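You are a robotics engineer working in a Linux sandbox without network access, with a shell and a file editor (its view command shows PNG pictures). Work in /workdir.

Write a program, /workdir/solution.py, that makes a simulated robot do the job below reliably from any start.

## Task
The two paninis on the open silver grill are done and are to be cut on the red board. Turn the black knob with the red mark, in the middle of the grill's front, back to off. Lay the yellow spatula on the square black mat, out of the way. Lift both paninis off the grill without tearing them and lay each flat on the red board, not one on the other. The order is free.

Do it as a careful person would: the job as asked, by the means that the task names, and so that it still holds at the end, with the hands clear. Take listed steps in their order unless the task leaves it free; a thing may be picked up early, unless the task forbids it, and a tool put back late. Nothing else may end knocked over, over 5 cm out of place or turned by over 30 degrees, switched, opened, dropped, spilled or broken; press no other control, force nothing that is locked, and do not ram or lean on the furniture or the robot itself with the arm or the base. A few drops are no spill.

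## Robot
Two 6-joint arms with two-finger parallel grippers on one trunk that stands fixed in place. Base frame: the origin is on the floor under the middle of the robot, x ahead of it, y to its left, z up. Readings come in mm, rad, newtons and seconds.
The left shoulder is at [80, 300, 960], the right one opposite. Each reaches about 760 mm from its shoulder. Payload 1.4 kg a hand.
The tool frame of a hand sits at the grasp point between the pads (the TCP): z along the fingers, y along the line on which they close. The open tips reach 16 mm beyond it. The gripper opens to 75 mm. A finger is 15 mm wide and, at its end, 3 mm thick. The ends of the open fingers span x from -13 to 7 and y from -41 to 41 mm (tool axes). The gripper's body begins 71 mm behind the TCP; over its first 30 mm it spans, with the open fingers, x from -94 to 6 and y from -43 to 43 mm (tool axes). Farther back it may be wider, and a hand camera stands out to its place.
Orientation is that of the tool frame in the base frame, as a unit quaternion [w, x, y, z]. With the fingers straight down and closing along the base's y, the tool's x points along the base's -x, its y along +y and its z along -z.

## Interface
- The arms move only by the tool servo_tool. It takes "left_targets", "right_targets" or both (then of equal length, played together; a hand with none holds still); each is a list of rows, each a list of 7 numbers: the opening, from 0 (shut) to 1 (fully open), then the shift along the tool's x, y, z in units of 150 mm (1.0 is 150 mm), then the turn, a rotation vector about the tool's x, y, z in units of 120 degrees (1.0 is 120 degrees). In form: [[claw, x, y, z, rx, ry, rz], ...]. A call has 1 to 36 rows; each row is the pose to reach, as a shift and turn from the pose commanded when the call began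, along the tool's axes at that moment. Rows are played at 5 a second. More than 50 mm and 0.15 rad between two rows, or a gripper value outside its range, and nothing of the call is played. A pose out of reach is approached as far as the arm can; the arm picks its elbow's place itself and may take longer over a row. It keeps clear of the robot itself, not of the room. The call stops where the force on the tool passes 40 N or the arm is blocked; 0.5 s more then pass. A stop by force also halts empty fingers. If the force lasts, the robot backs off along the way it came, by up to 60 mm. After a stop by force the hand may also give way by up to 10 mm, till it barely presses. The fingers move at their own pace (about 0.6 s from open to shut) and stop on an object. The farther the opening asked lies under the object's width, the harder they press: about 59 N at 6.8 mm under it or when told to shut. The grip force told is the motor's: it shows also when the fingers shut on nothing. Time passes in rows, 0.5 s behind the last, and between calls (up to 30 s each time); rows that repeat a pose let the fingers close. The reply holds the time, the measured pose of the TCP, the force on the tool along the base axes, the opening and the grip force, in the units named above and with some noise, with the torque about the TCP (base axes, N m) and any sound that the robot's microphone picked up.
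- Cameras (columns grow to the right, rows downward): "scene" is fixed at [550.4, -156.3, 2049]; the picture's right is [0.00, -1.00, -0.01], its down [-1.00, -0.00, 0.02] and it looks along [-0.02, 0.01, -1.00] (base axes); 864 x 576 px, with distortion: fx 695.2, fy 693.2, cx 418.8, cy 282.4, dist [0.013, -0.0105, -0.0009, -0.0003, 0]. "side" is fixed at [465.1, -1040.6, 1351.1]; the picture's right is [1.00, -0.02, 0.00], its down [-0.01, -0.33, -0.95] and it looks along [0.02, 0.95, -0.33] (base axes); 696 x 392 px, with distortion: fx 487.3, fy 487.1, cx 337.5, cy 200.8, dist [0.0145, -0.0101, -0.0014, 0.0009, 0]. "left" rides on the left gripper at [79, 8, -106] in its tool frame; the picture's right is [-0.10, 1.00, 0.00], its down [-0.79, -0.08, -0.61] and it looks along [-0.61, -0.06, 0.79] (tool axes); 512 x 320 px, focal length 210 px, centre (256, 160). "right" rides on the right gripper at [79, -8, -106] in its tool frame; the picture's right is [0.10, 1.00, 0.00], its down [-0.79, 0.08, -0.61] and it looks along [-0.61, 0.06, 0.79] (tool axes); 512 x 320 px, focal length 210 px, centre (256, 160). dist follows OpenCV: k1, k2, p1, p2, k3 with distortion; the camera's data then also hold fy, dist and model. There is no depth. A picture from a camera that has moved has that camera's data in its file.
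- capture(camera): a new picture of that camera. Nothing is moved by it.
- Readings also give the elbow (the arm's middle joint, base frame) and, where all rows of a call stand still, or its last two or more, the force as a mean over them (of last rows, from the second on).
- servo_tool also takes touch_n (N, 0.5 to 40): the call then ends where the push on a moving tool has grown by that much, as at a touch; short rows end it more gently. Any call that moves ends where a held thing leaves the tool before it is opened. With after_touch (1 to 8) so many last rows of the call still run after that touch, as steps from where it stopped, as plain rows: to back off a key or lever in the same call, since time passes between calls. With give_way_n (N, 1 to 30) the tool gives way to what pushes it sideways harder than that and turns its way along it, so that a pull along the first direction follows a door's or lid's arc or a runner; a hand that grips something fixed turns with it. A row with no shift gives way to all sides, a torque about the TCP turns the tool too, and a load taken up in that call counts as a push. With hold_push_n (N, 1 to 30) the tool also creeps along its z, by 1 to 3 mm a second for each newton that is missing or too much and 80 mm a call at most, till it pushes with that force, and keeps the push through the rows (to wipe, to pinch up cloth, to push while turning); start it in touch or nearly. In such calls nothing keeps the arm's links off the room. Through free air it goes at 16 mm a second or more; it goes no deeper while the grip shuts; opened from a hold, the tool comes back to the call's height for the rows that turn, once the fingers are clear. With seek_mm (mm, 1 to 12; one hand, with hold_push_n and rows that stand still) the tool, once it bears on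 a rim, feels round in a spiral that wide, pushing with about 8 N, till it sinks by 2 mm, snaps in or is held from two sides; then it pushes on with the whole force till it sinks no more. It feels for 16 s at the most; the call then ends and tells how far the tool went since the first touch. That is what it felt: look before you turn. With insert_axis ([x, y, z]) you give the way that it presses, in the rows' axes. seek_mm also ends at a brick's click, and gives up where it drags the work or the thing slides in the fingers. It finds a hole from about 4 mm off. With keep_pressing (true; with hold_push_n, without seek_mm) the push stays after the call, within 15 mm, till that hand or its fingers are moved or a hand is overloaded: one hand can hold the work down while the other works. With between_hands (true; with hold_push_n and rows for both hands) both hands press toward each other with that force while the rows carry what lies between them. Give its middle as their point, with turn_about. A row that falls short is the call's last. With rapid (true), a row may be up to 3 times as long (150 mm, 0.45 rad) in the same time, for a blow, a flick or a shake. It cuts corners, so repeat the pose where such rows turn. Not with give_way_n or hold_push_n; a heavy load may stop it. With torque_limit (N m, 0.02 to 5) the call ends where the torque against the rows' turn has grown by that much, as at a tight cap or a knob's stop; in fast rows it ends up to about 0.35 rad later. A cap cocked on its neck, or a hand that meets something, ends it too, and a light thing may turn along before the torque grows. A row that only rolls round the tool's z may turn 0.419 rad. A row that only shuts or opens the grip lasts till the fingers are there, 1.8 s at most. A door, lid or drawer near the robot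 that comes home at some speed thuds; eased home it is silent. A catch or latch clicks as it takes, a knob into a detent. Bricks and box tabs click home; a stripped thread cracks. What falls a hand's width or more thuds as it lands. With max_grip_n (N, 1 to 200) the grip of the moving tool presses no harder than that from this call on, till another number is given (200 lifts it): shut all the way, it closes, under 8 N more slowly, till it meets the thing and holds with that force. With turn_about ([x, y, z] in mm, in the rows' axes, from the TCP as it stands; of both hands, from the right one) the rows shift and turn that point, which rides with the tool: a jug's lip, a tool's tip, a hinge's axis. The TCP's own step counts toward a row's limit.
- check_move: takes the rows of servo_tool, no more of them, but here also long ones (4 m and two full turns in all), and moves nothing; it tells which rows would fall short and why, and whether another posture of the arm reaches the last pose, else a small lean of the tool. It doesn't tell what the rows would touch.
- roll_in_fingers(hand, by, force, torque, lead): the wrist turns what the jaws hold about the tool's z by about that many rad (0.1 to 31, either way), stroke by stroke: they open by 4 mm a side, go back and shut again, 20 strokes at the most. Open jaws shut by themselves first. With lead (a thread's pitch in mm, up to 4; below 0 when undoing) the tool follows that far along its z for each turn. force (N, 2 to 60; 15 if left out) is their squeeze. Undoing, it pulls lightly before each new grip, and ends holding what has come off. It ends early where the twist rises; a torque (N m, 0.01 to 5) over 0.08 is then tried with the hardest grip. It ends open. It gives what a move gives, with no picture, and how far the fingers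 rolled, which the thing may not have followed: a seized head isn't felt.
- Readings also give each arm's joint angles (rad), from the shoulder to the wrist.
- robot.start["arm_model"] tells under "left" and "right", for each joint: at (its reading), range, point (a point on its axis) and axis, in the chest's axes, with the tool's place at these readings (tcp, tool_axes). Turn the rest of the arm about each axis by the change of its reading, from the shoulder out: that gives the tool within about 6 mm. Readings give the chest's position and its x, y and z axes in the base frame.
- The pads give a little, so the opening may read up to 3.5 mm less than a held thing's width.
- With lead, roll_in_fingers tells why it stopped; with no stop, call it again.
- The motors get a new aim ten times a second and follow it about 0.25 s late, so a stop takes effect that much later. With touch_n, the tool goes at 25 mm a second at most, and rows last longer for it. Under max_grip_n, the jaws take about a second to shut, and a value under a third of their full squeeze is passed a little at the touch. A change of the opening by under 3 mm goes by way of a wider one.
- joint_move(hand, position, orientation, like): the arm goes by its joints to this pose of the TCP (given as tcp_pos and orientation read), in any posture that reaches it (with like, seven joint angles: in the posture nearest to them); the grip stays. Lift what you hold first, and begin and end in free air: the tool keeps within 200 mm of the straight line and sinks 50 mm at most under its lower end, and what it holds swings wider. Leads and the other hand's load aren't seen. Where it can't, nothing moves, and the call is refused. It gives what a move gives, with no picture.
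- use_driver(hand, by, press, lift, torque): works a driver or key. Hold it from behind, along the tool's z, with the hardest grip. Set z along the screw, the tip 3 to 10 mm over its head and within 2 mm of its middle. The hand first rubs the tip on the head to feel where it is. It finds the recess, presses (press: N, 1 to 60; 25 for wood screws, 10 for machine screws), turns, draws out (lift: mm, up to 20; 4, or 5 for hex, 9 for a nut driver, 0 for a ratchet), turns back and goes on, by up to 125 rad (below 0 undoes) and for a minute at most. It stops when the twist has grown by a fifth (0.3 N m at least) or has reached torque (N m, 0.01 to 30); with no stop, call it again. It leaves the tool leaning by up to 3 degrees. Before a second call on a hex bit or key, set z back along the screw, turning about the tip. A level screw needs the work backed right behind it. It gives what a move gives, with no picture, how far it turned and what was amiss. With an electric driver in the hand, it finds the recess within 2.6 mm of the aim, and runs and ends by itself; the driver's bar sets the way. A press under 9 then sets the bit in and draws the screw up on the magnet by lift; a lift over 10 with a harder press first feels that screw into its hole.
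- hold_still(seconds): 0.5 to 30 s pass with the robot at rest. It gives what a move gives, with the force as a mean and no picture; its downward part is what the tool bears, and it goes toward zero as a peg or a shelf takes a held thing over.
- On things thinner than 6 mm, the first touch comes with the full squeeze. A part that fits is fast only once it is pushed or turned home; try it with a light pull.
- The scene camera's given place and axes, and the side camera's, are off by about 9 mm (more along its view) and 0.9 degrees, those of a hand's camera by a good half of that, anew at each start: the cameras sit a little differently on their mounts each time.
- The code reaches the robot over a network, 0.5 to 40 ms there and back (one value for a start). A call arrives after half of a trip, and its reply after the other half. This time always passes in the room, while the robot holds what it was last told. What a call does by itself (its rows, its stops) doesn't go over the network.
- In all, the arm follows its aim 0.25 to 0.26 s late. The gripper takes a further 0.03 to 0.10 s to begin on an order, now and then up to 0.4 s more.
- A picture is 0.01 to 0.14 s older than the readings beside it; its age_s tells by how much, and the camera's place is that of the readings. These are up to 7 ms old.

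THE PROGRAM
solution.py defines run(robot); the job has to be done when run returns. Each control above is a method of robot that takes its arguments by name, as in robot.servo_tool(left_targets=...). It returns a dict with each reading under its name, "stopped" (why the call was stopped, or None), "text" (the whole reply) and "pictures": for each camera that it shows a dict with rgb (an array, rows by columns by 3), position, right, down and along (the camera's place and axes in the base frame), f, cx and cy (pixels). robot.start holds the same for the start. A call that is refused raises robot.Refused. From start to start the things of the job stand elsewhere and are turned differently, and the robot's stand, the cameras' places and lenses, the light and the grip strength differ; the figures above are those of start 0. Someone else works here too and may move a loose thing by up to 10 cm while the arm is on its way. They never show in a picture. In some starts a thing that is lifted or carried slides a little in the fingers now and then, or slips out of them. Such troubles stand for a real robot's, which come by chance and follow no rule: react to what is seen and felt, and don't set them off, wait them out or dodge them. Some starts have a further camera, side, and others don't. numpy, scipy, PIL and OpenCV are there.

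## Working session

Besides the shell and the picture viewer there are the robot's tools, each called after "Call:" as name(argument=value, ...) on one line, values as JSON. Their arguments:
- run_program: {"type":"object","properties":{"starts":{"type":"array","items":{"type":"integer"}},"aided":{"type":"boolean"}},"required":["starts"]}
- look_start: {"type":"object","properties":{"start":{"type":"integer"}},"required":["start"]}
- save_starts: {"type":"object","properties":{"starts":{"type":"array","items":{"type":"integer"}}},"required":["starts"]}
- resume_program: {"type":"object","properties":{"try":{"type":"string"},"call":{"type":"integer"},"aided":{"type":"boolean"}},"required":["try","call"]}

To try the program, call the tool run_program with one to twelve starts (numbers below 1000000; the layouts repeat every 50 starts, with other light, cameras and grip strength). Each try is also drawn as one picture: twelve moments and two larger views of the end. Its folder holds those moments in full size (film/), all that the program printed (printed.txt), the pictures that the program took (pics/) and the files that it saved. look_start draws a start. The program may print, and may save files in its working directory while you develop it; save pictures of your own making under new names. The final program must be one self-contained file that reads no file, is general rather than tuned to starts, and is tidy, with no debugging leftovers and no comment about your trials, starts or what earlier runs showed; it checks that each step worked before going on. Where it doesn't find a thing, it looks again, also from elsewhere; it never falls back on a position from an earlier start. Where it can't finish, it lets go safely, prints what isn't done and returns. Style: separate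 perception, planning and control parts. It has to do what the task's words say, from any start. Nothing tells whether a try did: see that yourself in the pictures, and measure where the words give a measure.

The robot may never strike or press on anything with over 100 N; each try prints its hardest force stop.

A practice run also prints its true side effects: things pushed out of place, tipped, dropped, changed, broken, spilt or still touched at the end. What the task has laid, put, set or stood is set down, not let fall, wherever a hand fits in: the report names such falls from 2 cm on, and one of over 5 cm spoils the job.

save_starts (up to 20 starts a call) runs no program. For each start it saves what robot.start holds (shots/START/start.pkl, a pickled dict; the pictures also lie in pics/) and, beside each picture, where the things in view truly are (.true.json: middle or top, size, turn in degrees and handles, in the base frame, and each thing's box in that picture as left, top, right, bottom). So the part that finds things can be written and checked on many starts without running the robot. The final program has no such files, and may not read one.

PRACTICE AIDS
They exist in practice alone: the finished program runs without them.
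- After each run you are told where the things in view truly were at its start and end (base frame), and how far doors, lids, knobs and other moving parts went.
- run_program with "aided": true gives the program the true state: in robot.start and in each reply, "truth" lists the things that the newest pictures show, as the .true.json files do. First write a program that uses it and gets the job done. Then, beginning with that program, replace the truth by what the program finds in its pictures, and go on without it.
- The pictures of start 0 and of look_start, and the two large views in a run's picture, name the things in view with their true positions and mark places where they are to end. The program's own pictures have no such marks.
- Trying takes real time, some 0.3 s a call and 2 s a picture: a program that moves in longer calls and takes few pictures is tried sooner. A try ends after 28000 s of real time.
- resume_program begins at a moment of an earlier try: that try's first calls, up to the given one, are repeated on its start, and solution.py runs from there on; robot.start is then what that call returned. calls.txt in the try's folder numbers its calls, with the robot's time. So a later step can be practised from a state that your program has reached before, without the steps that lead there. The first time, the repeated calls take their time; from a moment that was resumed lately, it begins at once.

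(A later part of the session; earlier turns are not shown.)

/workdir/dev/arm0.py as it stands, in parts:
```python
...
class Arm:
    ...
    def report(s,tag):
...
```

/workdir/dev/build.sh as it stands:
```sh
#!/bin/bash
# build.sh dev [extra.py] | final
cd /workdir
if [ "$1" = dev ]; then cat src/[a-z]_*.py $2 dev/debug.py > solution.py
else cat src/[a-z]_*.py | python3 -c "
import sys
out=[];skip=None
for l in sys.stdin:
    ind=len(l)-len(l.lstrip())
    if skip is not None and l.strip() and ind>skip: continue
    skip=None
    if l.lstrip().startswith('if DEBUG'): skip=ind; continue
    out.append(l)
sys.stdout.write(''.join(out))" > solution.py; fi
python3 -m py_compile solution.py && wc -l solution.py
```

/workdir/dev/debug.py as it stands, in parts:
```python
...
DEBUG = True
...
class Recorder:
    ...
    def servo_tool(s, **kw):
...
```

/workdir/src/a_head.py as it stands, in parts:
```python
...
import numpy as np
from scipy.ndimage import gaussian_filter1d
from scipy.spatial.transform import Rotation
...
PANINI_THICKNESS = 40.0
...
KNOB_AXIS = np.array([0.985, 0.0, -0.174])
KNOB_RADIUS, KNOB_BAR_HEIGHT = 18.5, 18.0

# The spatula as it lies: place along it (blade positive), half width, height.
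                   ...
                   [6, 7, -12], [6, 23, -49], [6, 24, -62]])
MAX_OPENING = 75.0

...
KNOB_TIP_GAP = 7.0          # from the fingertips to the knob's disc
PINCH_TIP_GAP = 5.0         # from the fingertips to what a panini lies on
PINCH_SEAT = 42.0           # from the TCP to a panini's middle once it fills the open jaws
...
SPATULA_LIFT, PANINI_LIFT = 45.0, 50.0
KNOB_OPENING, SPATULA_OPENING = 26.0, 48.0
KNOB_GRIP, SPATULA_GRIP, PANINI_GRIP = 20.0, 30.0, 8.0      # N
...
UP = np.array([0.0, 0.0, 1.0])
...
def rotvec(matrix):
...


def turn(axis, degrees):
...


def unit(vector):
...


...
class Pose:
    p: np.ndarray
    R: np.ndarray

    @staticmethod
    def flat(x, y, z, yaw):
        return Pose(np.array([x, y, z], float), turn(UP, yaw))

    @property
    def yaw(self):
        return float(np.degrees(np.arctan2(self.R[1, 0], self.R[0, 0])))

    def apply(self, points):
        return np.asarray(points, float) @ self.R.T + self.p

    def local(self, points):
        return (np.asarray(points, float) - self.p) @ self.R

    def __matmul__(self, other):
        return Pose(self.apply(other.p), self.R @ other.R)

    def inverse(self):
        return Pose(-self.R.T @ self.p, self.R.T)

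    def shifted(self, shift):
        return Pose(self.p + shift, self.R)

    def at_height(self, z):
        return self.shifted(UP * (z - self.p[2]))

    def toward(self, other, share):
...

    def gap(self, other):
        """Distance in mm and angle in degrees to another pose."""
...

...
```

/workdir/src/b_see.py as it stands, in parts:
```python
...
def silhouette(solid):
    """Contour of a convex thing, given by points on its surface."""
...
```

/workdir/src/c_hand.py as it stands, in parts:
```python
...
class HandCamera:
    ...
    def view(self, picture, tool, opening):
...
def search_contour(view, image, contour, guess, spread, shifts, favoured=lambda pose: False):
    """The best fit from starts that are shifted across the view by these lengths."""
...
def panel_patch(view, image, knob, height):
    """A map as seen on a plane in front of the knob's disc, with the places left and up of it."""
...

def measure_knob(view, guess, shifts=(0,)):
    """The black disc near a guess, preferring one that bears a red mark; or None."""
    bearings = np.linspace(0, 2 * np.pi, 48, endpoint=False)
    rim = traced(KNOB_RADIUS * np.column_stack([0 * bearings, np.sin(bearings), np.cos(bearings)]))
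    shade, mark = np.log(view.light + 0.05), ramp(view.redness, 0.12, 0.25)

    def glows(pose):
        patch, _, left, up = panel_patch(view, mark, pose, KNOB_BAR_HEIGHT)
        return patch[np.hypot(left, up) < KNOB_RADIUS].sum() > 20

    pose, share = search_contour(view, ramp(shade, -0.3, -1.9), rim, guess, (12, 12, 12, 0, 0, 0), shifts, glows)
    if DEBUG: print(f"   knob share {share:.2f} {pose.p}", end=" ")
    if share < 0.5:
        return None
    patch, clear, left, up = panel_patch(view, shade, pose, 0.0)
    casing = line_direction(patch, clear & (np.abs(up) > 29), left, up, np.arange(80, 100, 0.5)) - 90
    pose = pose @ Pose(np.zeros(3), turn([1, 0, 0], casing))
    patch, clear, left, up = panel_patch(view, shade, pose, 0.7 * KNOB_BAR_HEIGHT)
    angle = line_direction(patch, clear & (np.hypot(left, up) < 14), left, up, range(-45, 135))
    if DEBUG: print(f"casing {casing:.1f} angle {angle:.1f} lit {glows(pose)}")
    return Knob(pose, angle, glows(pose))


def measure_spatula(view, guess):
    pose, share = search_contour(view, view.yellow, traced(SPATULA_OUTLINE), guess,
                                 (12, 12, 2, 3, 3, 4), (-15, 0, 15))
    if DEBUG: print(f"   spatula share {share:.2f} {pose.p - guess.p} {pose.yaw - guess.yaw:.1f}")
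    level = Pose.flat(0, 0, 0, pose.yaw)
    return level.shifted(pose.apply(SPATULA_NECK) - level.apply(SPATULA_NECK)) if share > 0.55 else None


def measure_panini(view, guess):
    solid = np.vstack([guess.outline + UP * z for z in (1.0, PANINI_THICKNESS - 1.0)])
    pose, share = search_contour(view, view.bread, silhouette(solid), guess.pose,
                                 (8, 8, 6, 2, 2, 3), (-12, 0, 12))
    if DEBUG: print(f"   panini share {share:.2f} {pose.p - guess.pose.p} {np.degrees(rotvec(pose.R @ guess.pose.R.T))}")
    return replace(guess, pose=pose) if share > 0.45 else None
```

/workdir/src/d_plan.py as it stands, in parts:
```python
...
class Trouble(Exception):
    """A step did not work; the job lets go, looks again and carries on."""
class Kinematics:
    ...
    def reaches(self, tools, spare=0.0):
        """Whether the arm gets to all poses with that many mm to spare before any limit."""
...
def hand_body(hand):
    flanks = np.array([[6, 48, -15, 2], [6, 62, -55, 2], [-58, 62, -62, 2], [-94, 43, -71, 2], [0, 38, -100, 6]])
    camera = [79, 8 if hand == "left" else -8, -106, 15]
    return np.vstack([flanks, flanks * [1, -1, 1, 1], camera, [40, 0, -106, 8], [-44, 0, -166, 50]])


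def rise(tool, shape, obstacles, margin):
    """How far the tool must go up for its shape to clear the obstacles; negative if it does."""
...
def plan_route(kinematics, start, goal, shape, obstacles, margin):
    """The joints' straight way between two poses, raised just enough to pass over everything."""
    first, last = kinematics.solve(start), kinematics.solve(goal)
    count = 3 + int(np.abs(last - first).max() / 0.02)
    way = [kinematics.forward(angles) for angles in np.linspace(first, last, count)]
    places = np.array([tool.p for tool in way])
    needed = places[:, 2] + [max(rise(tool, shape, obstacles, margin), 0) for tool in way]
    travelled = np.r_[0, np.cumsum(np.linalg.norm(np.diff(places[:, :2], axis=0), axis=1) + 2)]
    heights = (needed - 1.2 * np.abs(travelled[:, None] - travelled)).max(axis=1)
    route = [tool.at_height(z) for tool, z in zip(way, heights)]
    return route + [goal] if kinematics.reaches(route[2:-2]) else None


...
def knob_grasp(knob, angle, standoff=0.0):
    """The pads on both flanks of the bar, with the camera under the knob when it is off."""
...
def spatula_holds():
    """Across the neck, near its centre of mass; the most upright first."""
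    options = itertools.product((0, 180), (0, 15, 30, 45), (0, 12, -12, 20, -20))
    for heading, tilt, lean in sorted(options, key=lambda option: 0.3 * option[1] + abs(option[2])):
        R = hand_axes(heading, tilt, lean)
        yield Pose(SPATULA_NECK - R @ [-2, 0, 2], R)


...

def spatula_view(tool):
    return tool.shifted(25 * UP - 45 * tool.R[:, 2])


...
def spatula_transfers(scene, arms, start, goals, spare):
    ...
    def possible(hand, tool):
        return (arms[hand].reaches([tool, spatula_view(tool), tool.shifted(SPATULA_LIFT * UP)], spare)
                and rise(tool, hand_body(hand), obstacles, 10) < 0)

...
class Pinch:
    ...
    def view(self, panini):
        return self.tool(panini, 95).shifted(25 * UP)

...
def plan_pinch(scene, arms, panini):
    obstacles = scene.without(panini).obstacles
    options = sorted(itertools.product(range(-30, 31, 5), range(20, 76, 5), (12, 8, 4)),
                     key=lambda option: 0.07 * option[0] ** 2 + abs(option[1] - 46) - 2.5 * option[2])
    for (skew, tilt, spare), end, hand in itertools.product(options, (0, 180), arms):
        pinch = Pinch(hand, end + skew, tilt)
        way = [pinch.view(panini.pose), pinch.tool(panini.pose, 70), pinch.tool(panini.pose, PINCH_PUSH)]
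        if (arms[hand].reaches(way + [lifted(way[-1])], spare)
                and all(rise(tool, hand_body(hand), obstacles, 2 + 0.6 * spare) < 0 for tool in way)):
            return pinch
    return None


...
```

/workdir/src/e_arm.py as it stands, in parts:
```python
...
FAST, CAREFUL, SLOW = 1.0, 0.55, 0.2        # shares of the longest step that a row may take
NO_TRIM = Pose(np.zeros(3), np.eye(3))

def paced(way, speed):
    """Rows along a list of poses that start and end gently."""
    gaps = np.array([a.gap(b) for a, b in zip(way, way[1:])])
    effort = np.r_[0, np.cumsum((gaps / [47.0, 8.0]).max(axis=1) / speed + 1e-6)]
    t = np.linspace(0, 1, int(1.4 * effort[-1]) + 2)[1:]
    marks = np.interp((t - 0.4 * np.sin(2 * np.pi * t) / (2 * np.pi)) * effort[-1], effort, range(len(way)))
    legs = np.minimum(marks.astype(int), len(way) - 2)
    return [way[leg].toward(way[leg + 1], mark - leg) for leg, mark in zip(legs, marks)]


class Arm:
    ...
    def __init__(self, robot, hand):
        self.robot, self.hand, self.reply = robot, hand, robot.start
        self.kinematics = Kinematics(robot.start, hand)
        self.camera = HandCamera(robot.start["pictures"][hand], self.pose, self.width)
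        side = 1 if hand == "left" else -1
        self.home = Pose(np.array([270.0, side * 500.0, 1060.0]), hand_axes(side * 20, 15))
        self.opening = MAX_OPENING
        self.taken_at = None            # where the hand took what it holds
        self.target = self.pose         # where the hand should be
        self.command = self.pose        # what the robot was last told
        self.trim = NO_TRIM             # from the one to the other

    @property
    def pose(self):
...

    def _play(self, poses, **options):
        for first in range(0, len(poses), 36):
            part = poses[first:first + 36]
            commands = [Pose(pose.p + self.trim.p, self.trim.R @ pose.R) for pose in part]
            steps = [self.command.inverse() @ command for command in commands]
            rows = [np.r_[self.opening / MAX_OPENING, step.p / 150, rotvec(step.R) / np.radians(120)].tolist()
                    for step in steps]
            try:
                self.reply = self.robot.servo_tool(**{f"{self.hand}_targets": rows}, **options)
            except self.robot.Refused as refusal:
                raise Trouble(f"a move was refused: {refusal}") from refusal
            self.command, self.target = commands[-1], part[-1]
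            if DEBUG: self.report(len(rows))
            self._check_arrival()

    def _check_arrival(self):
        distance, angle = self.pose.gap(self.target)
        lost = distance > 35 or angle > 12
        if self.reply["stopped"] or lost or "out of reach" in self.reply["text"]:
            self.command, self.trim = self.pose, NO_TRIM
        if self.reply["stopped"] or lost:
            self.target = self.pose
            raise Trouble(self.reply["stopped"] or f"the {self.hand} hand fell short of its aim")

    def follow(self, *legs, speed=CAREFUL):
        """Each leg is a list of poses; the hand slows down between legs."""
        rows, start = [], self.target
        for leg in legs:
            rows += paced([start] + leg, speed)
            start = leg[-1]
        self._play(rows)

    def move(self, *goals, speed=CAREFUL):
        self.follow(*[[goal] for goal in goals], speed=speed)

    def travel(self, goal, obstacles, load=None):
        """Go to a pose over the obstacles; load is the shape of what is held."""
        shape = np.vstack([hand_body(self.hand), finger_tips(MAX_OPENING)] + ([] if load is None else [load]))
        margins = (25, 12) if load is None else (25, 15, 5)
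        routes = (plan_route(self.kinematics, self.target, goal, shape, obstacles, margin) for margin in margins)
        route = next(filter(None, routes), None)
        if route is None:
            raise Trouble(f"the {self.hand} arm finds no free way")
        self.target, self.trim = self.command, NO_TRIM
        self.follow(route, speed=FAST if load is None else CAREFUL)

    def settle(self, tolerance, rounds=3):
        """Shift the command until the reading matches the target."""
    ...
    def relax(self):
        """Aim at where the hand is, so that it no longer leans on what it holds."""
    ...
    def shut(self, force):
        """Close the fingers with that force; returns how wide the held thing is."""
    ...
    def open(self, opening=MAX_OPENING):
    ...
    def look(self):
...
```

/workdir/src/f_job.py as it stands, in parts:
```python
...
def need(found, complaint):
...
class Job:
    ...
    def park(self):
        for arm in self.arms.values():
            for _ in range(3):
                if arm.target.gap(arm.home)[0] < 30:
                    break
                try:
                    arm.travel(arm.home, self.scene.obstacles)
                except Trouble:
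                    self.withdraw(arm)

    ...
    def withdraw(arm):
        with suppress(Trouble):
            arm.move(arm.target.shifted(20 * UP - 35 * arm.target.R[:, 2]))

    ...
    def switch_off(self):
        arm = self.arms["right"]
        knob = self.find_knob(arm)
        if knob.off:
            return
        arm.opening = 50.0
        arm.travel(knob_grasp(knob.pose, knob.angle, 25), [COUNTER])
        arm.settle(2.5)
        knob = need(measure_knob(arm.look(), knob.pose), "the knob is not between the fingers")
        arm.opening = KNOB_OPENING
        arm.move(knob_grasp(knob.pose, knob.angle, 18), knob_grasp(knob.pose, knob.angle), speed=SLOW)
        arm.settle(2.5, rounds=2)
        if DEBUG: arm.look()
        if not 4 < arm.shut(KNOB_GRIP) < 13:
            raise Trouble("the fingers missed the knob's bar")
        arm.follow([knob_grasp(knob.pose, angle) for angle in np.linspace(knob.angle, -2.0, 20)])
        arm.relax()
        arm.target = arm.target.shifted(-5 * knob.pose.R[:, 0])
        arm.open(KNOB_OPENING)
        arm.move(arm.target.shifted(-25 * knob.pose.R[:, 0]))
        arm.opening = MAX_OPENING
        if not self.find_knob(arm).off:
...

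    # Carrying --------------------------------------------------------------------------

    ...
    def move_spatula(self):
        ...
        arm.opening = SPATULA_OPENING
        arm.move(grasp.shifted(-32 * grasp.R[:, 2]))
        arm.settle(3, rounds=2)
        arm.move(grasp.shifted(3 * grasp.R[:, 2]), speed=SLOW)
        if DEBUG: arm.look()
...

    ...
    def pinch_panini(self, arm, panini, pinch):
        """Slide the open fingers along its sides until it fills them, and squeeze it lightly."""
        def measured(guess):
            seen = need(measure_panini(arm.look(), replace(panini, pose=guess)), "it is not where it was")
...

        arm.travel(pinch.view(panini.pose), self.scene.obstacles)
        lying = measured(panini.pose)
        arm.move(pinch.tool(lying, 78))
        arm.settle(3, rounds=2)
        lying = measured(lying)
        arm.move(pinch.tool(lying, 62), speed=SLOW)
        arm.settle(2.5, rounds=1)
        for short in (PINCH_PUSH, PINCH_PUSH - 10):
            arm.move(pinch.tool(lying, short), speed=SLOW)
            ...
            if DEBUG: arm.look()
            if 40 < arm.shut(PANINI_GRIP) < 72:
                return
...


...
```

View /workdir/view/m.png

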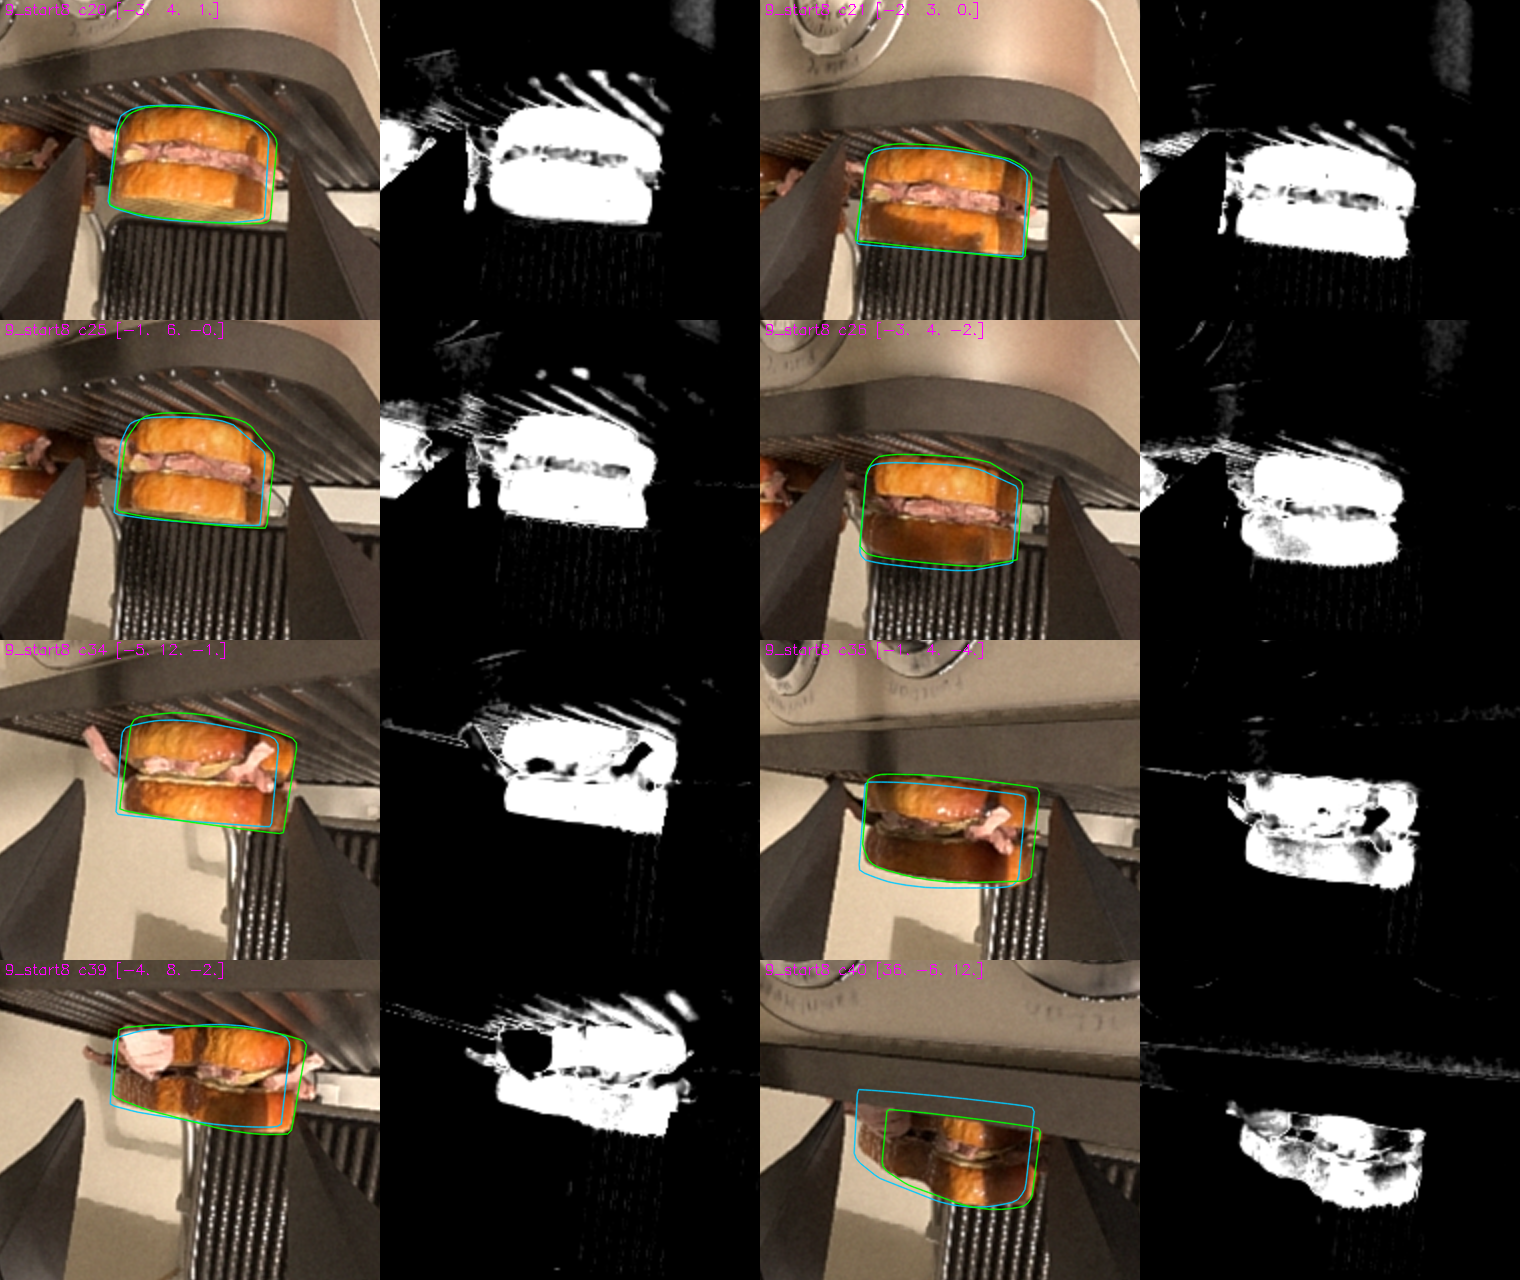

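```bash
cd /workdir; cat > dev/ed.py <<'E'
def sub(f,a,b):
    f='/workdir/src/'+f; s=open(f).read(); assert s.count(a)==1,(f,a,s.count(a)); open(f,'w').write(s.replace(a,b))
def between(f,a,b,new):
    f='/workdir/src/'+f; s=open(f).read(); assert s.count(a)==1,(f,a,s.count(a)); i=s.index(a); j=s.index(b,i) if b else len(s); open(f,'w').write(s[:i]+new+s[j:])
E
cd dev; python3 - <<'E'
from ed import *
sub('a_head.py','KNOB_RADIUS, KNOB_BAR_HEIGHT = 18.5, 18.0','KNOB_RADIUS, KNOB_BAR_HEIGHT = 18.5, 18.0\nPANEL_HEIGHT = 69.3         # of the grill\'s front, which bears the knobs')
sub('a_head.py','PINCH_TIP_GAP = 5.0','CAMERA = np.array([79.0, 0.0, -106.0])\nPINCH_TIP_GAP = 5.0') if False else None
sub('a_head.py','MAX_OPENING = 75.0','CAMERA = np.array([79.0, 0.0, -106.0])\nMAX_OPENING = 75.0')
sub('c_hand.py','def measure_knob(','''def corrected_range(view, knob):
    """Move the knob along the line of sight until the grill's front shows at its true height."""
    patch, clear, left, up = panel_patch(view, view.light, knob, 0.0)
    clear &= np.abs(left) < 90
    counts, up = clear.sum(axis=1), up[:, 0]
    slope = np.gradient(gaussian_filter1d((patch * clear).sum(axis=1) / np.maximum(counts, 1), 1.5))
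    slope *= minimum_filter1d(counts, 9) > 20
    top, bottom = np.argmin(slope * (np.abs(up - 34) < 6)), np.argmax(slope * (np.abs(up + 37) < 6))
    scale = PANEL_HEIGHT / max(up[top] - up[bottom], 1.0)
    return knob.shifted((scale - 1) * (knob.p - view.pose.p)) if abs(scale - 1) < 0.09 else knob


def measure_knob(''')
sub('a_head.py','import gaussian_filter1d','import gaussian_filter1d, minimum_filter1d')
sub('c_hand.py','pose = pose @ Pose(np.zeros(3), turn([1, 0, 0], casing))','pose = corrected_range(view, pose @ Pose(np.zeros(3), turn([1, 0, 0], casing)))')
sub('c_hand.py','print(f"casing {casing:.1f} angle','print(f"{pose.p} casing {casing:.1f} angle')
sub('c_hand.py','(12, 12, 2, 3, 3, 4)','(12, 12, 0, 3, 3, 4)')
between('c_hand.py','def measure_panini',None,'''def measure_panini(view, guess):
    """Where it lies, or None.  Its picture tells the bearing well, but the range only roughly."""
    solid = np.vstack([guess.outline + UP * z for z in (1.0, PANINI_THICKNESS - 1.0)])
    pose, share = search_contour(view, view.bread, silhouette(solid), guess.pose,
                                 (8, 8, 6, 2, 2, 3), (-12, 0, 12))
    sight = unit(pose.p - view.pose.p)
    farther = (pose.p - guess.pose.p) @ sight
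    if DEBUG: print(f"   panini share {share:.2f} {pose.p - guess.pose.p} farther {farther:.1f} {np.degrees(rotvec(pose.R @ guess.pose.R.T))}")
    return Pose(pose.p - 0.6 * farther * sight, guess.pose.R) if share > 0.6 and abs(farther) < 35 else None
''')
sub('d_plan.py','''    return route + [goal] if kinematics.reaches(route[2:-2]) else None''','''    raised = [tool for tool, extra in zip(route, heights - places[:, 2]) if extra > 1]
    return route + [goal] if kinematics.reaches(raised, 4) else None''')
sub('d_plan.py','''    camera = [79, 8 if hand == "left" else -8, -106, 15]''','''    camera = np.r_[CAMERA + [0, 8 if hand == "left" else -8, 0], 15]''')
sub('d_plan.py','(0, 15, 30, 45), (0, 12','(0, 15, 30), (0, 12')
sub('d_plan.py','''def spatula_view(tool):
    return tool.shifted(25 * UP - 45 * tool.R[:, 2])
''','''def spatula_view(tool):
    return tool.advanced(-45).shifted(25 * UP)
''')
sub('a_head.py','''    def at_height(self''','''    def advanced(self, distance):
        """Shifted along its own z, which for a hand is along the fingers."""
        return self.shifted(distance * self.R[:, 2])

    def at_height(self''')
sub('d_plan.py','''        return (arms[hand].reaches([tool, spatula_view(tool), tool.shifted(SPATULA_LIFT * UP)], spare)
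                and rise(tool, hand_body(hand), obstacles, 10) < 0)''','''        way = [tool, tool.advanced(-32), spatula_view(tool), tool.shifted(SPATULA_LIFT * UP)]
        return (arms[hand].reaches(way, spare)
                and all(rise(pose, hand_body(hand), obstacles, 14) < 0 for pose in way))''')
sub('d_plan.py','''        return self.tool(panini, 95).shifted(25 * UP)''','''        """In front of the panini, with the camera no lower than its top."""
        tool = self.tool(panini, 90)
        return tool.shifted(max(25, panini.p[2] + PANINI_THICKNESS - tool.apply(CAMERA)[2]) * UP)''')
sub('d_plan.py','pinch.tool(panini.pose, 70)','pinch.tool(panini.pose, 75)')
between('e_arm.py','    def _play(','    def follow(','''    def _play(self, poses, **options):
        commands = [Pose(pose.p + self.trim.p, self.trim.R @ pose.R) for pose in poses]
        lead_in = int(np.max(np.array(self.command.gap(commands[0])) / ROW_LIMITS))
        commands[:0] = [self.command.toward(commands[0], (i + 1) / (lead_in + 1)) for i in range(lead_in)]
        self.target = poses[-1]
        for first in range(0, len(commands), 36):
            part = commands[first:first + 36]
            steps = [self.command.inverse() @ command for command in part]
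            rows = [np.r_[self.opening / MAX_OPENING, step.p / 150, rotvec(step.R) / np.radians(120)].tolist()
                    for step in steps]
            try:
                self.reply = self.robot.servo_tool(**{f"{self.hand}_targets": rows}, **options)
            except self.robot.Refused as refusal:
                self._give_up(f"a move was refused: {refusal}")
            self.command = part[-1]
            if DEBUG: self.report(len(rows))
            self._check_arrival()

    def _check_arrival(self):
        distance, angle = self.pose.gap(Pose(self.command.p - self.trim.p, self.trim.R.T @ self.command.R))
        if self.reply["stopped"] or "out of reach" in self.reply["text"]:
            self.command, self.trim, self.adrift = self.pose, NO_TRIM, True
        if self.reply["stopped"] or distance > 35 or angle > 12:
            self._give_up(self.reply["stopped"] or f"the {self.hand} hand fell short of its aim")

    def _give_up(self, reason):
        self.target, self.trim = self.pose, NO_TRIM
        raise Trouble(reason)

    def anchor(self):
        """After a move that was cut short, tell the robot in absolute terms where the hand belongs."""
        if self.adrift:
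            x, y, z, w = Rotation.from_matrix(self.target.R).as_quat()
            with suppress(self.robot.Refused):
                self.reply = self.robot.joint_move(
                    hand=self.hand, position=self.target.p.tolist(), orientation=[w, x, y, z],
                    like=list(self.reply[f"{self.hand}_joint angles"]))
                self.command, self.trim, self.adrift = self.target, NO_TRIM, False
                if DEBUG: self.report(0)

''')
sub('e_arm.py','''NO_TRIM = Pose''','''ROW_LIMITS = np.array([47.0, 8.0])          # mm and degrees
NO_TRIM = Pose''')
sub('e_arm.py','(gaps / [47.0, 8.0])','(gaps / ROW_LIMITS)')
sub('e_arm.py','''        self.trim = NO_TRIM             # from the one to the other
''','''        self.trim = NO_TRIM             # from the one to the other
        self.adrift = False             # whether the command is only known roughly
''')
sub('e_arm.py','self.target, self.trim = self.command, NO_TRIM\n        self.follow','self.trim = NO_TRIM\n        self.follow')
sub('f_job.py','''                if arm.target.gap(arm.home)[0] < 30:
                    break''','''                if arm.target.gap(arm.home)[0] < 30:
                    arm.anchor()
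                    break''')
sub('f_job.py','arm.target.shifted(20 * UP - 35 * arm.target.R[:, 2])','arm.target.advanced(-35).shifted(20 * UP)')
between('f_job.py','''        arm.opening = KNOB_OPENING
        arm.move(knob_grasp''','        arm.relax()','''        standoff = self.grip_bar(arm, knob)
        arm.follow([knob_grasp(knob.pose, angle, standoff) for angle in np.linspace(knob.angle, -2.0, 20)])
''')
sub('f_job.py','''    # Carrying ---''','''    @staticmethod
    def grip_bar(arm, knob):
        """The fingers' gap tells whether they hold the bar, sit on its broad foot or have missed it."""
        arm.opening, standoff = KNOB_OPENING, 0.0
        arm.move(knob_grasp(knob.pose, knob.angle, 18), speed=SLOW)
        for _ in range(3):
            arm.move(knob_grasp(knob.pose, knob.angle, standoff), speed=SLOW)
            arm.settle(2.5, rounds=2)
            if DEBUG: arm.look()
            width = arm.shut(KNOB_GRIP)
            if 4 < width < 13:
                return standoff
            arm.open(KNOB_OPENING)
            standoff += 5 if width > 4 else -5
        raise Trouble("the fingers missed the knob's bar")

    # Carrying ---''')
sub('f_job.py','grasp.shifted(-32 * grasp.R[:, 2])','grasp.advanced(-32)')
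sub('f_job.py','grasp.shifted(3 * grasp.R[:, 2])','grasp.advanced(3)')
between('f_job.py','        def measured(guess):','        for short in','''        arm.travel(pinch.view(panini.pose), self.scene.obstacles)
        lying = need(measure_panini(arm.look(), panini), "it is not where it was")
        arm.move(pinch.tool(lying, 78))
        arm.settle(3, rounds=2)
        if DEBUG: arm.look()
        arm.move(pinch.tool(lying, 62), speed=SLOW)
        arm.settle(2.5, rounds=1)
''')
sub('f_job.py','if 40 < arm.shut','if 46 < arm.shut')
E
cat t5.py | head -40; python3 t5.py 0 20 > /tmp/a.txt & python3 t5.py 20 40 > /tmp/b.txt; wait; cat /tmp/a.txt /tmp/b.txt | cut -c1-150
```

```text
exec(open('lib.py').read())
def quat(q): return Rotation.from_quat([q[1],q[2],q[3],q[0]]).as_matrix()
def desc(tool,k): 
    z=tool.R[:,2]; return f"{tool.p} q={np.round(k.solve(tool),2).tolist()}"
for s in range(int(sys.argv[1]),int(sys.argv[2])):
    d=load(s); arms={h:Kinematics(d,h) for h in ('right','left')}
    if s==0:
        for h,k in arms.items():
            q=k.rest+np.random.uniform(-.4,.4,6); print(k.links,k.wrist,k.shoulder,np.round(k.zero,3).tolist(),np.round(k.solve(k.forward(q))-q,4).tolist())
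    v=overhead_view(d['pictures']['scene']); v=overhead_view(d['pictures']['scene'],overhead_advance(v))
    T=json.load(open(f'/workdir/shots/{s}/pics/000_scene.true.json'))['things']; pv=[t for t in T if t['name']=='function dial'][0]['pivot']
    e=(np.array(pv)-knob_pose(find_plate(v)).p)*[1,1,0]; v.pose=v.pose.shifted(e)
    sc=Scene(find_plate(v),find_board(v),find_mat(v)); sc=replace(sc,spatula=find_spatula(v,sc.support),paninis=tuple(sorted(find_paninis(v,sc.support),key=lambda p:-p.pose.p[1])))
    K=knob_pose(sc.plate); way=[knob_view(K)]+[knob_grasp(K,a,o) for a in (85,40,-12) for o in (0,30)]
    print(s,'knob',arms['right'].reaches(way,5),round(rise(knob_grasp(K,-10),hand_body('right'),[COUNTER],0)),end=' ')
    t=time.time(); 
    for i in range(2):
        tr=plan_spatula(sc,arms)
        if not tr: print('NONE',end=' '); break
        z=tr.hold.R[:,2]; print(tr.hand[0],f"t{np.degrees(np.arcsin(abs(z[0]))):.0f} l{np.degrees(np.arcsin(abs(tr.hold.R[2,1]))):.0f}",tr.goal.p.round(),round(tr.goal.yaw),end=' | ')
        sc=replace(sc,spatula=tr.goal)
        if spatula_margin(tr.goal,sc.mat)>0: break
    print(f'{time.time()-t:.1f}s',end=' ');t=time.time()
    for p in sc.paninis:
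        pi=plan_pinch(sc,arms,p)
        if not pi: print('NOPINCH',end=' '); continue
        sc=sc.without(p); tool=plan_serving(sc,arms[pi.hand],p,pi)
        hd=np.degrees(np.arctan2(tool.R[1,2],tool.R[0,2])); c=tool.p+42*turn(UP,hd)[:,0]
        q=replace(p,pose=Pose.flat(c[0],c[1],921,hd-pi.heading)); sc=replace(sc,paninis=sc.paninis+(q,))
        print(pi.heading,pi.tilt,(q.pose.p-sc.board.p)[:2].round(),round(hd),round(np.degrees(np.arccos(-tool.R[2,2]))),round(panini_margin(q,sc)),end=' | ')
    print(f'{time.time()-t:.1f}s')
[264.  252.3  74. ] [ -44.    -0.  -166.3] [ 20. 960.] [-0.0, 0.0, 0.24, -0.24, 0.0, -0.0] [0.0, 0.0, 0.0, -0.0, 0.0001, 0.0]
[264.  252.2  74. ] [ -44.     0.  -166.3] [ 20. 960.] [-0.0, 0.0, 0.24, -0.24, 3.142, -0.0] [-0.0, -0.0001, 0.0002, -0.0001, 0.0, -0.0]
0 knob True -24 r t0 l20 [480. -30. 918.] 100 | l t30 l20 [588. 146. 916.] 125 | 0.2s 0 45 [60. 19.] -30 45 61 | 10 55 [-80. -19.] -30 50 41 | 0.7s
1 knob True -24 r t0 l20 [450.  30. 918.] 120 | l t30 l0 [457. 208. 916.] 125 | 0.1s 0 45 [60. 21.] -30 45 61 | 10 55 [-80. -21.] -30 50 41 | 0.7s
2 knob True -24 r t0 l20 [480.   0. 918.] 120 | l t30 l0 [486. 186. 916.] 155 | 0.1s 0 45 [60. 21.] -30 45 61 | 10 55 [-80. -21.] -30 50 41 | 0.7s
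3 knob True -24 r t0 l20 [480.   0. 916.] 140 | l t30 l0 [533. 231. 916.] 133 | 0.1s 5 45 [60. 20.] -30 45 61 | 10 55 [-80. -19.] -30 50 43 | 0.7s
4 knob True -24 r t0 l20 [480.   0. 918.] 120 | l t30 l0 [475. 147. 916.] 127 | 0.1s 0 45 [60. 20.] -30 45 60 | 10 55 [-80. -20.] -30 50 41 | 0.8s
5 knob True -24 r t0 l20 [480.  30. 916.] 140 | l t30 l0 [549. 250. 916.] -177 | 0.1s 0 45 [60. 20.] -15 45 65 | 10 50 [-90. -10.] -45 50 43 | 0.7s
6 knob True -24 r t0 l20 [480.   0. 916.] 140 | l t30 l0 [545. 208. 916.] 179 | 0.1s 0 45 [60. 20.] -30 45 62 | 10 55 [-80. -19.] -30 50 42 | 0.7s
7 knob True -24 r t0 l20 [480.   0. 918.] 120 | l t30 l0 [493. 157. 916.] 134 | 0.1s 5 45 [60. 20.] -30 45 60 | 10 55 [-80. -20.] -30 50 42 | 0.7s
8 knob True -24 r t0 l20 [480.   0. 916.] 120 | l t30 l12 [583. 239. 916.] 150 | 0.1s 0 45 [60. 20.] -30 45 59 | 10 55 [-80. -20.] -45 45 42 | 0.7s
9 knob True -24 r t0 l20 [480.   0. 918.] 120 | l t30 l0 [500. 167. 916.] 135 | 0.1s 0 45 [60. 19.] -30 45 62 | 10 55 [-80. -19.] -30 50 41 | 0.7s
10 knob True -24 r t0 l20 [480.   0. 918.] 120 | l t30 l0 [495. 202. 916.] 154 | 0.1s 0 45 [60. 20.] -30 45 60 | 10 55 [-80. -20.] -30 50 42 | 0.7s
11 knob True -24 r t0 l20 [480.   0. 916.] 120 | l t30 l0 [547. 236. 916.] -168 | 0.1s 5 45 [60. 20.] -15 45 65 | 15 50 [-90.  -9.] -45 50 45 | 0.8s
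12 knob True -24 r t0 l20 [450.  30. 918.] 120 | l t30 l0 [522. 185. 916.] 119 | 0.1s 0 45 [60. 21.] -30 45 60 | 10 55 [-80. -21.] -30 50 40 | 0.7s
13 knob True -24 r t0 l20 [480.   0. 918.] 120 | l t30 l0 [485. 187. 916.] 149 | 0.1s 0 45 [60. 20.] -30 45 59 | 10 55 [-80. -20.] -30 50 39 | 0.8s
14 knob True -24 r t0 l20 [480.   0. 916.] 120 | l t30 l0 [560. 235. 916.] 163 | 0.1s 0 45 [60. 20.] -30 45 59 | 10 55 [-80. -20.] -30 50 41 | 0.7s
15 knob True -24 r t0 l20 [480.  30. 916.] 140 | l t30 l0 [545. 276. 916.] -157 | 0.1s 0 45 [60. 20.] -15 45 66 | 10 50 [-80. -20.] -45 45 41 | 0.7s
16 knob True -24 r t15 l12 [450. -30. 916.] 120 | l t30 l0 [490. 202. 916.] 126 | 0.1s 0 45 [60. 21.] -30 45 58 | 10 55 [-80. -21.] -30 50 39 | 0.7s
17 knob True -24 r t0 l20 [480.   0. 916.] 140 | l t30 l12 [588. 174. 916.] -164 | 0.2s 0 45 [60. 19.] -30 45 59 | 10 55 [-80. -19.] -30 50 39 | 0.8s
18 knob True -24 r t0 l20 [450.  30. 918.] 120 | l t30 l0 [490. 234. 916.] 160 | 0.1s 0 45 [60. 21.] -30 45 55 | 10 55 [-80. -21.] -30 50 39 | 0.7s
19 knob True -24 r t0 l20 [480.   0. 918.] 120 | l t30 l0 [551. 188. 916.] 137 | 0.1s 5 45 [60. 20.] -30 45 53 | 10 55 [-80. -20.] -30 50 39 | 0.7s
20 knob True -24 r t0 l20 [480.   0. 918.] 120 | l t30 l0 [450. 150. 916.] 157 | 0.1s 0 45 [60. 20.] -30 45 61 | 10 55 [-80. -21.] -30 50 41 | 0.7s
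21 knob True -24 r t0 l20 [480.   0. 918.] 120 | l t30 l0 [492. 155. 916.] 129 | 0.1s 0 45 [60. 20.] -30 45 61 | 10 55 [-80. -20.] -30 50 40 | 0.7s
22 knob True -24 r t0 l20 [480. -30. 918.] 100 | l t30 l20 [583. 132. 916.] 126 | 0.2s 0 45 [60. 19.] -30 45 63 | 10 55 [-80. -18.] -30 50 42 | 0.7s
23 knob True -24 r t15 l20 [450.  30. 918.] 80 | l t0 l20 [564. 157. 916.] 70 | 0.5s 5 45 [60. 20.] -30 45 57 | 10 55 [-80. -21.] -30 50 42 | 0.7s
24 knob True -24 r t0 l20 [480. -30. 916.] 100 | l t30 l12 [486. 244. 916.] 148 | 0.2s 0 45 [60. 21.] -30 45 61 | 10 55 [-80. -21.] -30 50 42 | 0.8s
25 knob True -24 r t0 l20 [480.  30. 913.] 140 | l t30 l0 [434. 119. 916.] 139 | 0.1s 0 50 [60. 20.] -30 45 62 | 15 60 [-80. -20.] -30 50 44 | 0.9s
26 knob True -24 r t0 l20 [480.   0. 918.] 120 | l t30 l0 [435. 166. 916.] 134 | 0.1s 0 45 [60. 20.] -30 45 61 | 10 55 [-80. -20.] -30 50 39 | 0.7s
27 knob True -24 r t0 l20 [450. -60. 916.] 80 | l t30 l12 [538. 203. 916.] 133 | 0.2s 0 50 [60. 20.] -30 45 62 | 10 60 [-80. -20.] -30 50 41 | 0.8s
28 knob True -24 r t0 l20 [450.   0. 918.] 100 | l t30 l0 [546. 201. 916.] 138 | 0.1s 0 45 [60. 20.] -30 45 60 | 10 55 [-80. -21.] -30 50 41 | 0.7s
29 knob True -24 r t0 l20 [450. -30. 916.] 120 | l t30 l0 [549. 225. 916.] 139 | 0.2s 5 45 [60. 20.] -30 45 59 | 10 55 [-80. -20.] -30 50 41 | 0.7s
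30 knob True -24 r t0 l20 [480.   0. 918.] 120 | l t30 l0 [472. 154. 916.] 119 | 0.1s 5 45 [60. 20.] -30 45 58 | 10 55 [-80. -20.] -30 50 43 | 0.7s
31 knob True -24 r t0 l20 [480.   0. 916.] 120 | l t30 l0 [505. 271. 916.] -174 | 0.1s 0 45 [60. 20.] -15 45 64 | 10 55 [-90. -10.] -45 50 43 | 0.8s
32 knob True -24 r t0 l12 [450. -30. 918.] 100 | l t30 l12 [449. 109. 916.] 116 | 0.2s 0 50 [60. 21.] -30 45 60 | 10 60 [-80. -22.] -30 50 43 | 0.8s
33 knob True -24 r t0 l20 [450.   0. 916.] 120 | l t30 l0 [513. 214. 916.] 116 | 0.2s 5 45 [60. 20.] -30 45 57 | 10 55 [-80. -20.] -30 50 42 | 0.7s
34 knob True -24 r t0 l20 [480.   0. 918.] 120 | l t30 l12 [576. 147. 916.] 129 | 0.1s 5 45 [60. 20.] -30 45 54 | 10 55 [-80. -20.] -30 50 41 | 0.7s
35 knob True -24 r t0 l20 [480.   0. 916.] 140 | l t30 l0 [522. 218. 916.] 176 | 0.1s 5 45 [60. 20.] -30 45 59 | 10 55 [-80. -20.] -30 50 43 | 0.7s
36 knob True -24 r t0 l20 [480.   0. 918.] 120 | l t30 l0 [537. 152. 916.] 120 | 0.1s 5 45 [60. 19.] -30 45 55 | 10 55 [-80. -19.] -30 50 39 | 0.8s
37 knob True -24 r t0 l20 [450. -30. 916.] 120 | l t30 l12 [561. 195. 916.] 125 | 0.2s 0 45 [60. 20.] -30 45 61 | 10 55 [-80. -20.] -30 50 40 | 0.8s
38 knob True -24 r t0 l20 [480.   0. 918.] 120 | l t30 l0 [538. 149. 916.] 131 | 0.1s 0 45 [60. 20.] -30 45 61 | 10 55 [-80. -20.] -30 50 40 | 0.7s
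39 knob True -24 r t0 l20 [480.   0. 918.] 120 | l t30 l0 [520. 198. 916.] 152 | 0.1s 0 45 [60. 20.] -30 45 61 | 10 55 [-80. -21.] -30 50 40 | 0.7s
```

```bash
cd /workdir; dev/build.sh dev; cat > dev/s.py <<'E'
import sys,glob,re
# short digest of the logs of a run
for f in sorted(glob.glob(f'/workdir/runs/{sys.argv[1]}/printed.txt'),key=lambda f:int(f.split('start')[-1].split('/')[0])):
    L=open(f).read().split('\n'); out=[]
    for l in L:
        if re.match(r'(knob|spatula|paninis|Not done|Traceback|\w*Error)',l): out.append('!! '+l[:90])
        elif ' shut ' in l: out.append('w'+re.search(r' w([\d.]+)',l).group(1))
        elif 'knob share' in l and 'angle' in l: out.append('k'+re.search(r'angle (\S+)',l).group(1))
        elif 'spatula share' in l: out.append('S'+l.split()[2])
        elif 'panini share' in l: out.append('P'+l.split()[2]+'/'+re.search(r'farther (\S+)',l).group(1))
        elif 'out of reach' in l: out.append('OOR@'+l.split()[0])
        elif ' n0 ' in l: out.append('anchor')
    sc=[l for l in L if l.startswith('SCENE')]
    print(f.split('/')[-2],' '.join(out),'||',re.sub(r'\s+',' ',sc[-1][sc[-1].index(' S '):]) if sc else '')
E
```

```text
1339 solution.py
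```

Call:
run_program(starts=[4,7,8,9,10,11,12,13], aided=true)

```text
start 4: the program ran to its end; ended at 132 s after 92 calls; force stops 0; side effects: none; picture: runs/010_start4/film.png
truly, at the start (base frame, mm): function dial middle [512.0, -518.0, 957.0], turned to 80.5 degrees (shut 0.0, open 80.0); high heat spatula middle [550.0, -181.0, 936.0], turned -90.0 degrees; table mat top [472.0, 156.0, 916.0], turned -8.0 degrees; panini middle [620.0, -457.0, 1024.0]; board top [550.0, -180.0, 921.0], turned 0.0 degrees; panini middle [616.0, -590.0, 1024.0]; table mat middle [472.0, 156.0, 913.0], turned -8.0 degrees; heat dial middle [512.0, -590.0, 956.0], turned to 216.0 degrees (shut 0.0, open 216.0); dinner plate middle [550.0, 600.0, 922.0], turned -90.0 degrees; top right drawer unit drawer middle [542.0, -590.0, 778.0], slid to 0.0 (shut 0.0, open 475.0); panini grill middle [650.0, -520.0, 974.0], turned -90.0 degrees; left cabinet drawer middle [542.0, 555.0, 778.0], slid to 0.0 (shut 0.0, open 475.0); plastic board middle [550.0, -180.0, 915.0], turned 0.0 degrees
truly, at the end (base frame, mm): function dial middle [512.0, -518.0, 957.0], turned to 0.3 degrees (shut 0.0, open 80.0); high heat spatula middle [473.0, 141.0, 932.0], turned -53.0 degrees; table mat top [473.0, 152.0, 916.0], turned -8.0 degrees; panini middle [611.0, -163.0, 941.0]; board top [550.0, -180.0, 921.0], turned 0.0 degrees; panini middle [483.0, -216.0, 941.0]; heat dial middle [512.0, -590.0, 956.0], turned to 216.0 degrees (shut 0.0, open 216.0); dinner plate middle [550.0, 600.0, 922.0], turned -90.0 degrees; panini grill middle [650.0, -520.0, 974.0], turned -90.0 degrees; top right drawer unit drawer middle [542.0, -590.0, 778.0], slid to 0.0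 (shut 0.0, open 475.0); drip drawer middle [660.0, -632.0, 929.0], slid to 0.0 (shut 0.0, open 95.0); table mat middle [473.0, 152.0, 913.0], turned -8.0 degrees
truly, parts that move: function dial turns from 0 (shut) to 80 (open) degrees: 80.5 at the start, 0.3 to 80.5 on the way, 0.3 at the end; heat dial turns from 0 (shut) to 216 (open) degrees: 216 at the start, 216 to 216 on the way, 216 at the end; top right drawer unit drawer slides from 0 (shut) to 475 (open) mm: 0 at the start, 0 to 0 on the way, 0 at the end; left cabinet drawer slides from 0 (shut) to 475 (open) mm: 0 at the start, 0 to 0 on the way, 0 at the end; drip drawer slides from 0 (shut) to 95 (open) mm: 0 at the start, 0 to 0 on the way, 0 at the end; second right drawer unit drawer slides from 0 (shut) to 475 (open) mm: 0 at the start, 0 to 0 on the way, 0 at the end; upper grill plate turns from 0 (shut) to 21 (open) degrees: 2.6 at the start, 1.7 to 2.6 on the way, 1.7 at the end; grill lid turns from 0 (shut) to 90 (open) degrees: 90 at the start, 90 to 90 on the way, 90 at the end
                                                                                                                                                                                                                                                                                                                                                                                                                                                                                                                                                                                                                                                                                                                                                                                                                                                                                                                                                                                                                                                                                                                                                                                                                                                                                                                                                                           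                                                                                                                                                                                                                                                                                                                                                                                                                                                                                                                                                                                                                                                                                                                                                                                                                                                                                                                                                                                                                                                                                                                                                                                                                      END

start 7: the program ran to its end; ended at 134 s after 96 calls; force stops 0; side effects: none; picture: runs/010_start7/film.png
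truly, at the start (base frame, mm): function dial middle [512.0, -518.0, 957.0], turned to 80.5 degrees (shut 0.0, open 80.0); high heat spatula middle [550.0, -181.0, 936.0], turned -90.0 degrees; table mat top [483.0, 168.0, 916.0], turned 89.0 degrees; panini middle [620.0, -457.0, 1024.0]; board top [550.0, -180.0, 921.0], turned 0.0 degrees; panini middle [616.0, -590.0, 1024.0]; table mat middle [483.0, 168.0, 913.0], turned 89.0 degrees; heat dial middle [512.0, -590.0, 956.0], turned to 216.0 degrees (shut 0.0, open 216.0); dinner plate middle [550.0, 600.0, 922.0], turned -90.0 degrees; top right drawer unit drawer middle [542.0, -590.0, 778.0], slid to 0.0 (shut 0.0, open 475.0); panini grill middle [650.0, -520.0, 974.0], turned -90.0 degrees; left cabinet drawer middle [542.0, 555.0, 778.0], slid to 0.0 (shut 0.0, open 475.0); plastic board middle [550.0, -180.0, 915.0], turned 0.0 degrees
truly, at the end (base frame, mm): function dial middle [512.0, -518.0, 957.0], turned to -1.0 degrees (shut 0.0, open 80.0); high heat spatula middle [481.0, 158.0, 932.0], turned -45.0 degrees; table mat top [482.0, 163.0, 916.0], turned 89.0 degrees; panini middle [619.0, -172.0, 941.0]; board top [550.0, -180.0, 921.0], turned 0.0 degrees; panini middle [489.0, -225.0, 941.0]; heat dial middle [512.0, -590.0, 956.0], turned to 216.0 degrees (shut 0.0, open 216.0); dinner plate middle [550.0, 600.0, 922.0], turned -90.0 degrees; panini grill middle [650.0, -520.0, 974.0], turned -90.0 degrees; left cabinet drawer middle [542.0, 555.0, 778.0], slid to 0.0 (shut 0.0, open 475.0); top right drawer unit drawer middle [542.0, -590.0, 778.0], slid to 0.0 (shut 0.0, open 475.0); table mat middle [482.0, 163.0, 913.0], turned 89.0 degrees; drip drawer middle [660.0, -632.0, 929.0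], slid to 0.0 (shut 0.0, open 95.0); plastic board middle [550.0, -180.0, 915.0], turned 0.0 degrees
truly, parts that move: function dial turns from 0 (shut) to 80 (open) degrees: 80.5 at the start, -1.1 to 80.5 on the way, -1 at the end; heat dial turns from 0 (shut) to 216 (open) degrees: 216 at the start, 216 to 216 on the way, 216 at the end; top right drawer unit drawer slides from 0 (shut) to 475 (open) mm: 0 at the start, 0 to 0 on the way, 0 at the end; left cabinet drawer slides from 0 (shut) to 475 (open) mm: 0 at the start, 0 to 0 on the way, 0 at the end; drip drawer slides from 0 (shut) to 95 (open) mm: 0 at the start, 0 to 0 on the way, 0 at the end; second right drawer unit drawer slides from 0 (shut) to 475 (open) mm: 0 at the start, 0 to 0 on the way, 0 at the end; upper grill plate turns from 0 (shut) to 21 (open) degrees: 2.6 at the start, 2.1 to 2.6 on the way, 2.1 at the end; grill lid turns from 0 (shut) to 90 (open) degrees: 90 at the start, 90 to 90 on the way, 90 at the end
                                                                                                                                                                                                                                                                                                                                                                                                                                                                                                                                                                                                                                                                                                                                                                                                                                                                                                                                                                                                                                                                                                                                                                                                                                                                                                                                                                                                                                        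                                                                                                                                                                                                                                                                                                                                                                                                                                                                                                                                                                                                                                                                                                                                                                                                                                                                                                                                                                                                                                                                                                                                                         END

start 8: the program ran to its end; ended at 137 s after 94 calls; force stops 0; side effects: none; picture: runs/010_start8/film.png
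truly, at the start (base frame, mm): function dial middle [512.0, -518.0, 957.0], turned to 80.5 degrees (shut 0.0, open 80.0); high heat spatula middle [550.0, -181.0, 936.0], turned -90.0 degrees; table mat top [572.0, 245.0, 916.0], turned -75.0 degrees; panini middle [620.0, -457.0, 1024.0]; board top [550.0, -180.0, 921.0], turned 0.0 degrees; panini middle [616.0, -590.0, 1024.0]; table mat middle [572.0, 245.0, 913.0], turned -75.0 degrees; heat dial middle [512.0, -590.0, 956.0], turned to 216.0 degrees (shut 0.0, open 216.0); dinner plate middle [550.0, 600.0, 922.0], turned -90.0 degrees; top right drawer unit drawer middle [542.0, -590.0, 778.0], slid to 0.0 (shut 0.0, open 475.0); panini grill middle [650.0, -520.0, 974.0], turned -90.0 degrees; left cabinet drawer middle [542.0, 555.0, 778.0], slid to 0.0 (shut 0.0, open 475.0); plastic board middle [550.0, -180.0, 915.0], turned 0.0 degrees
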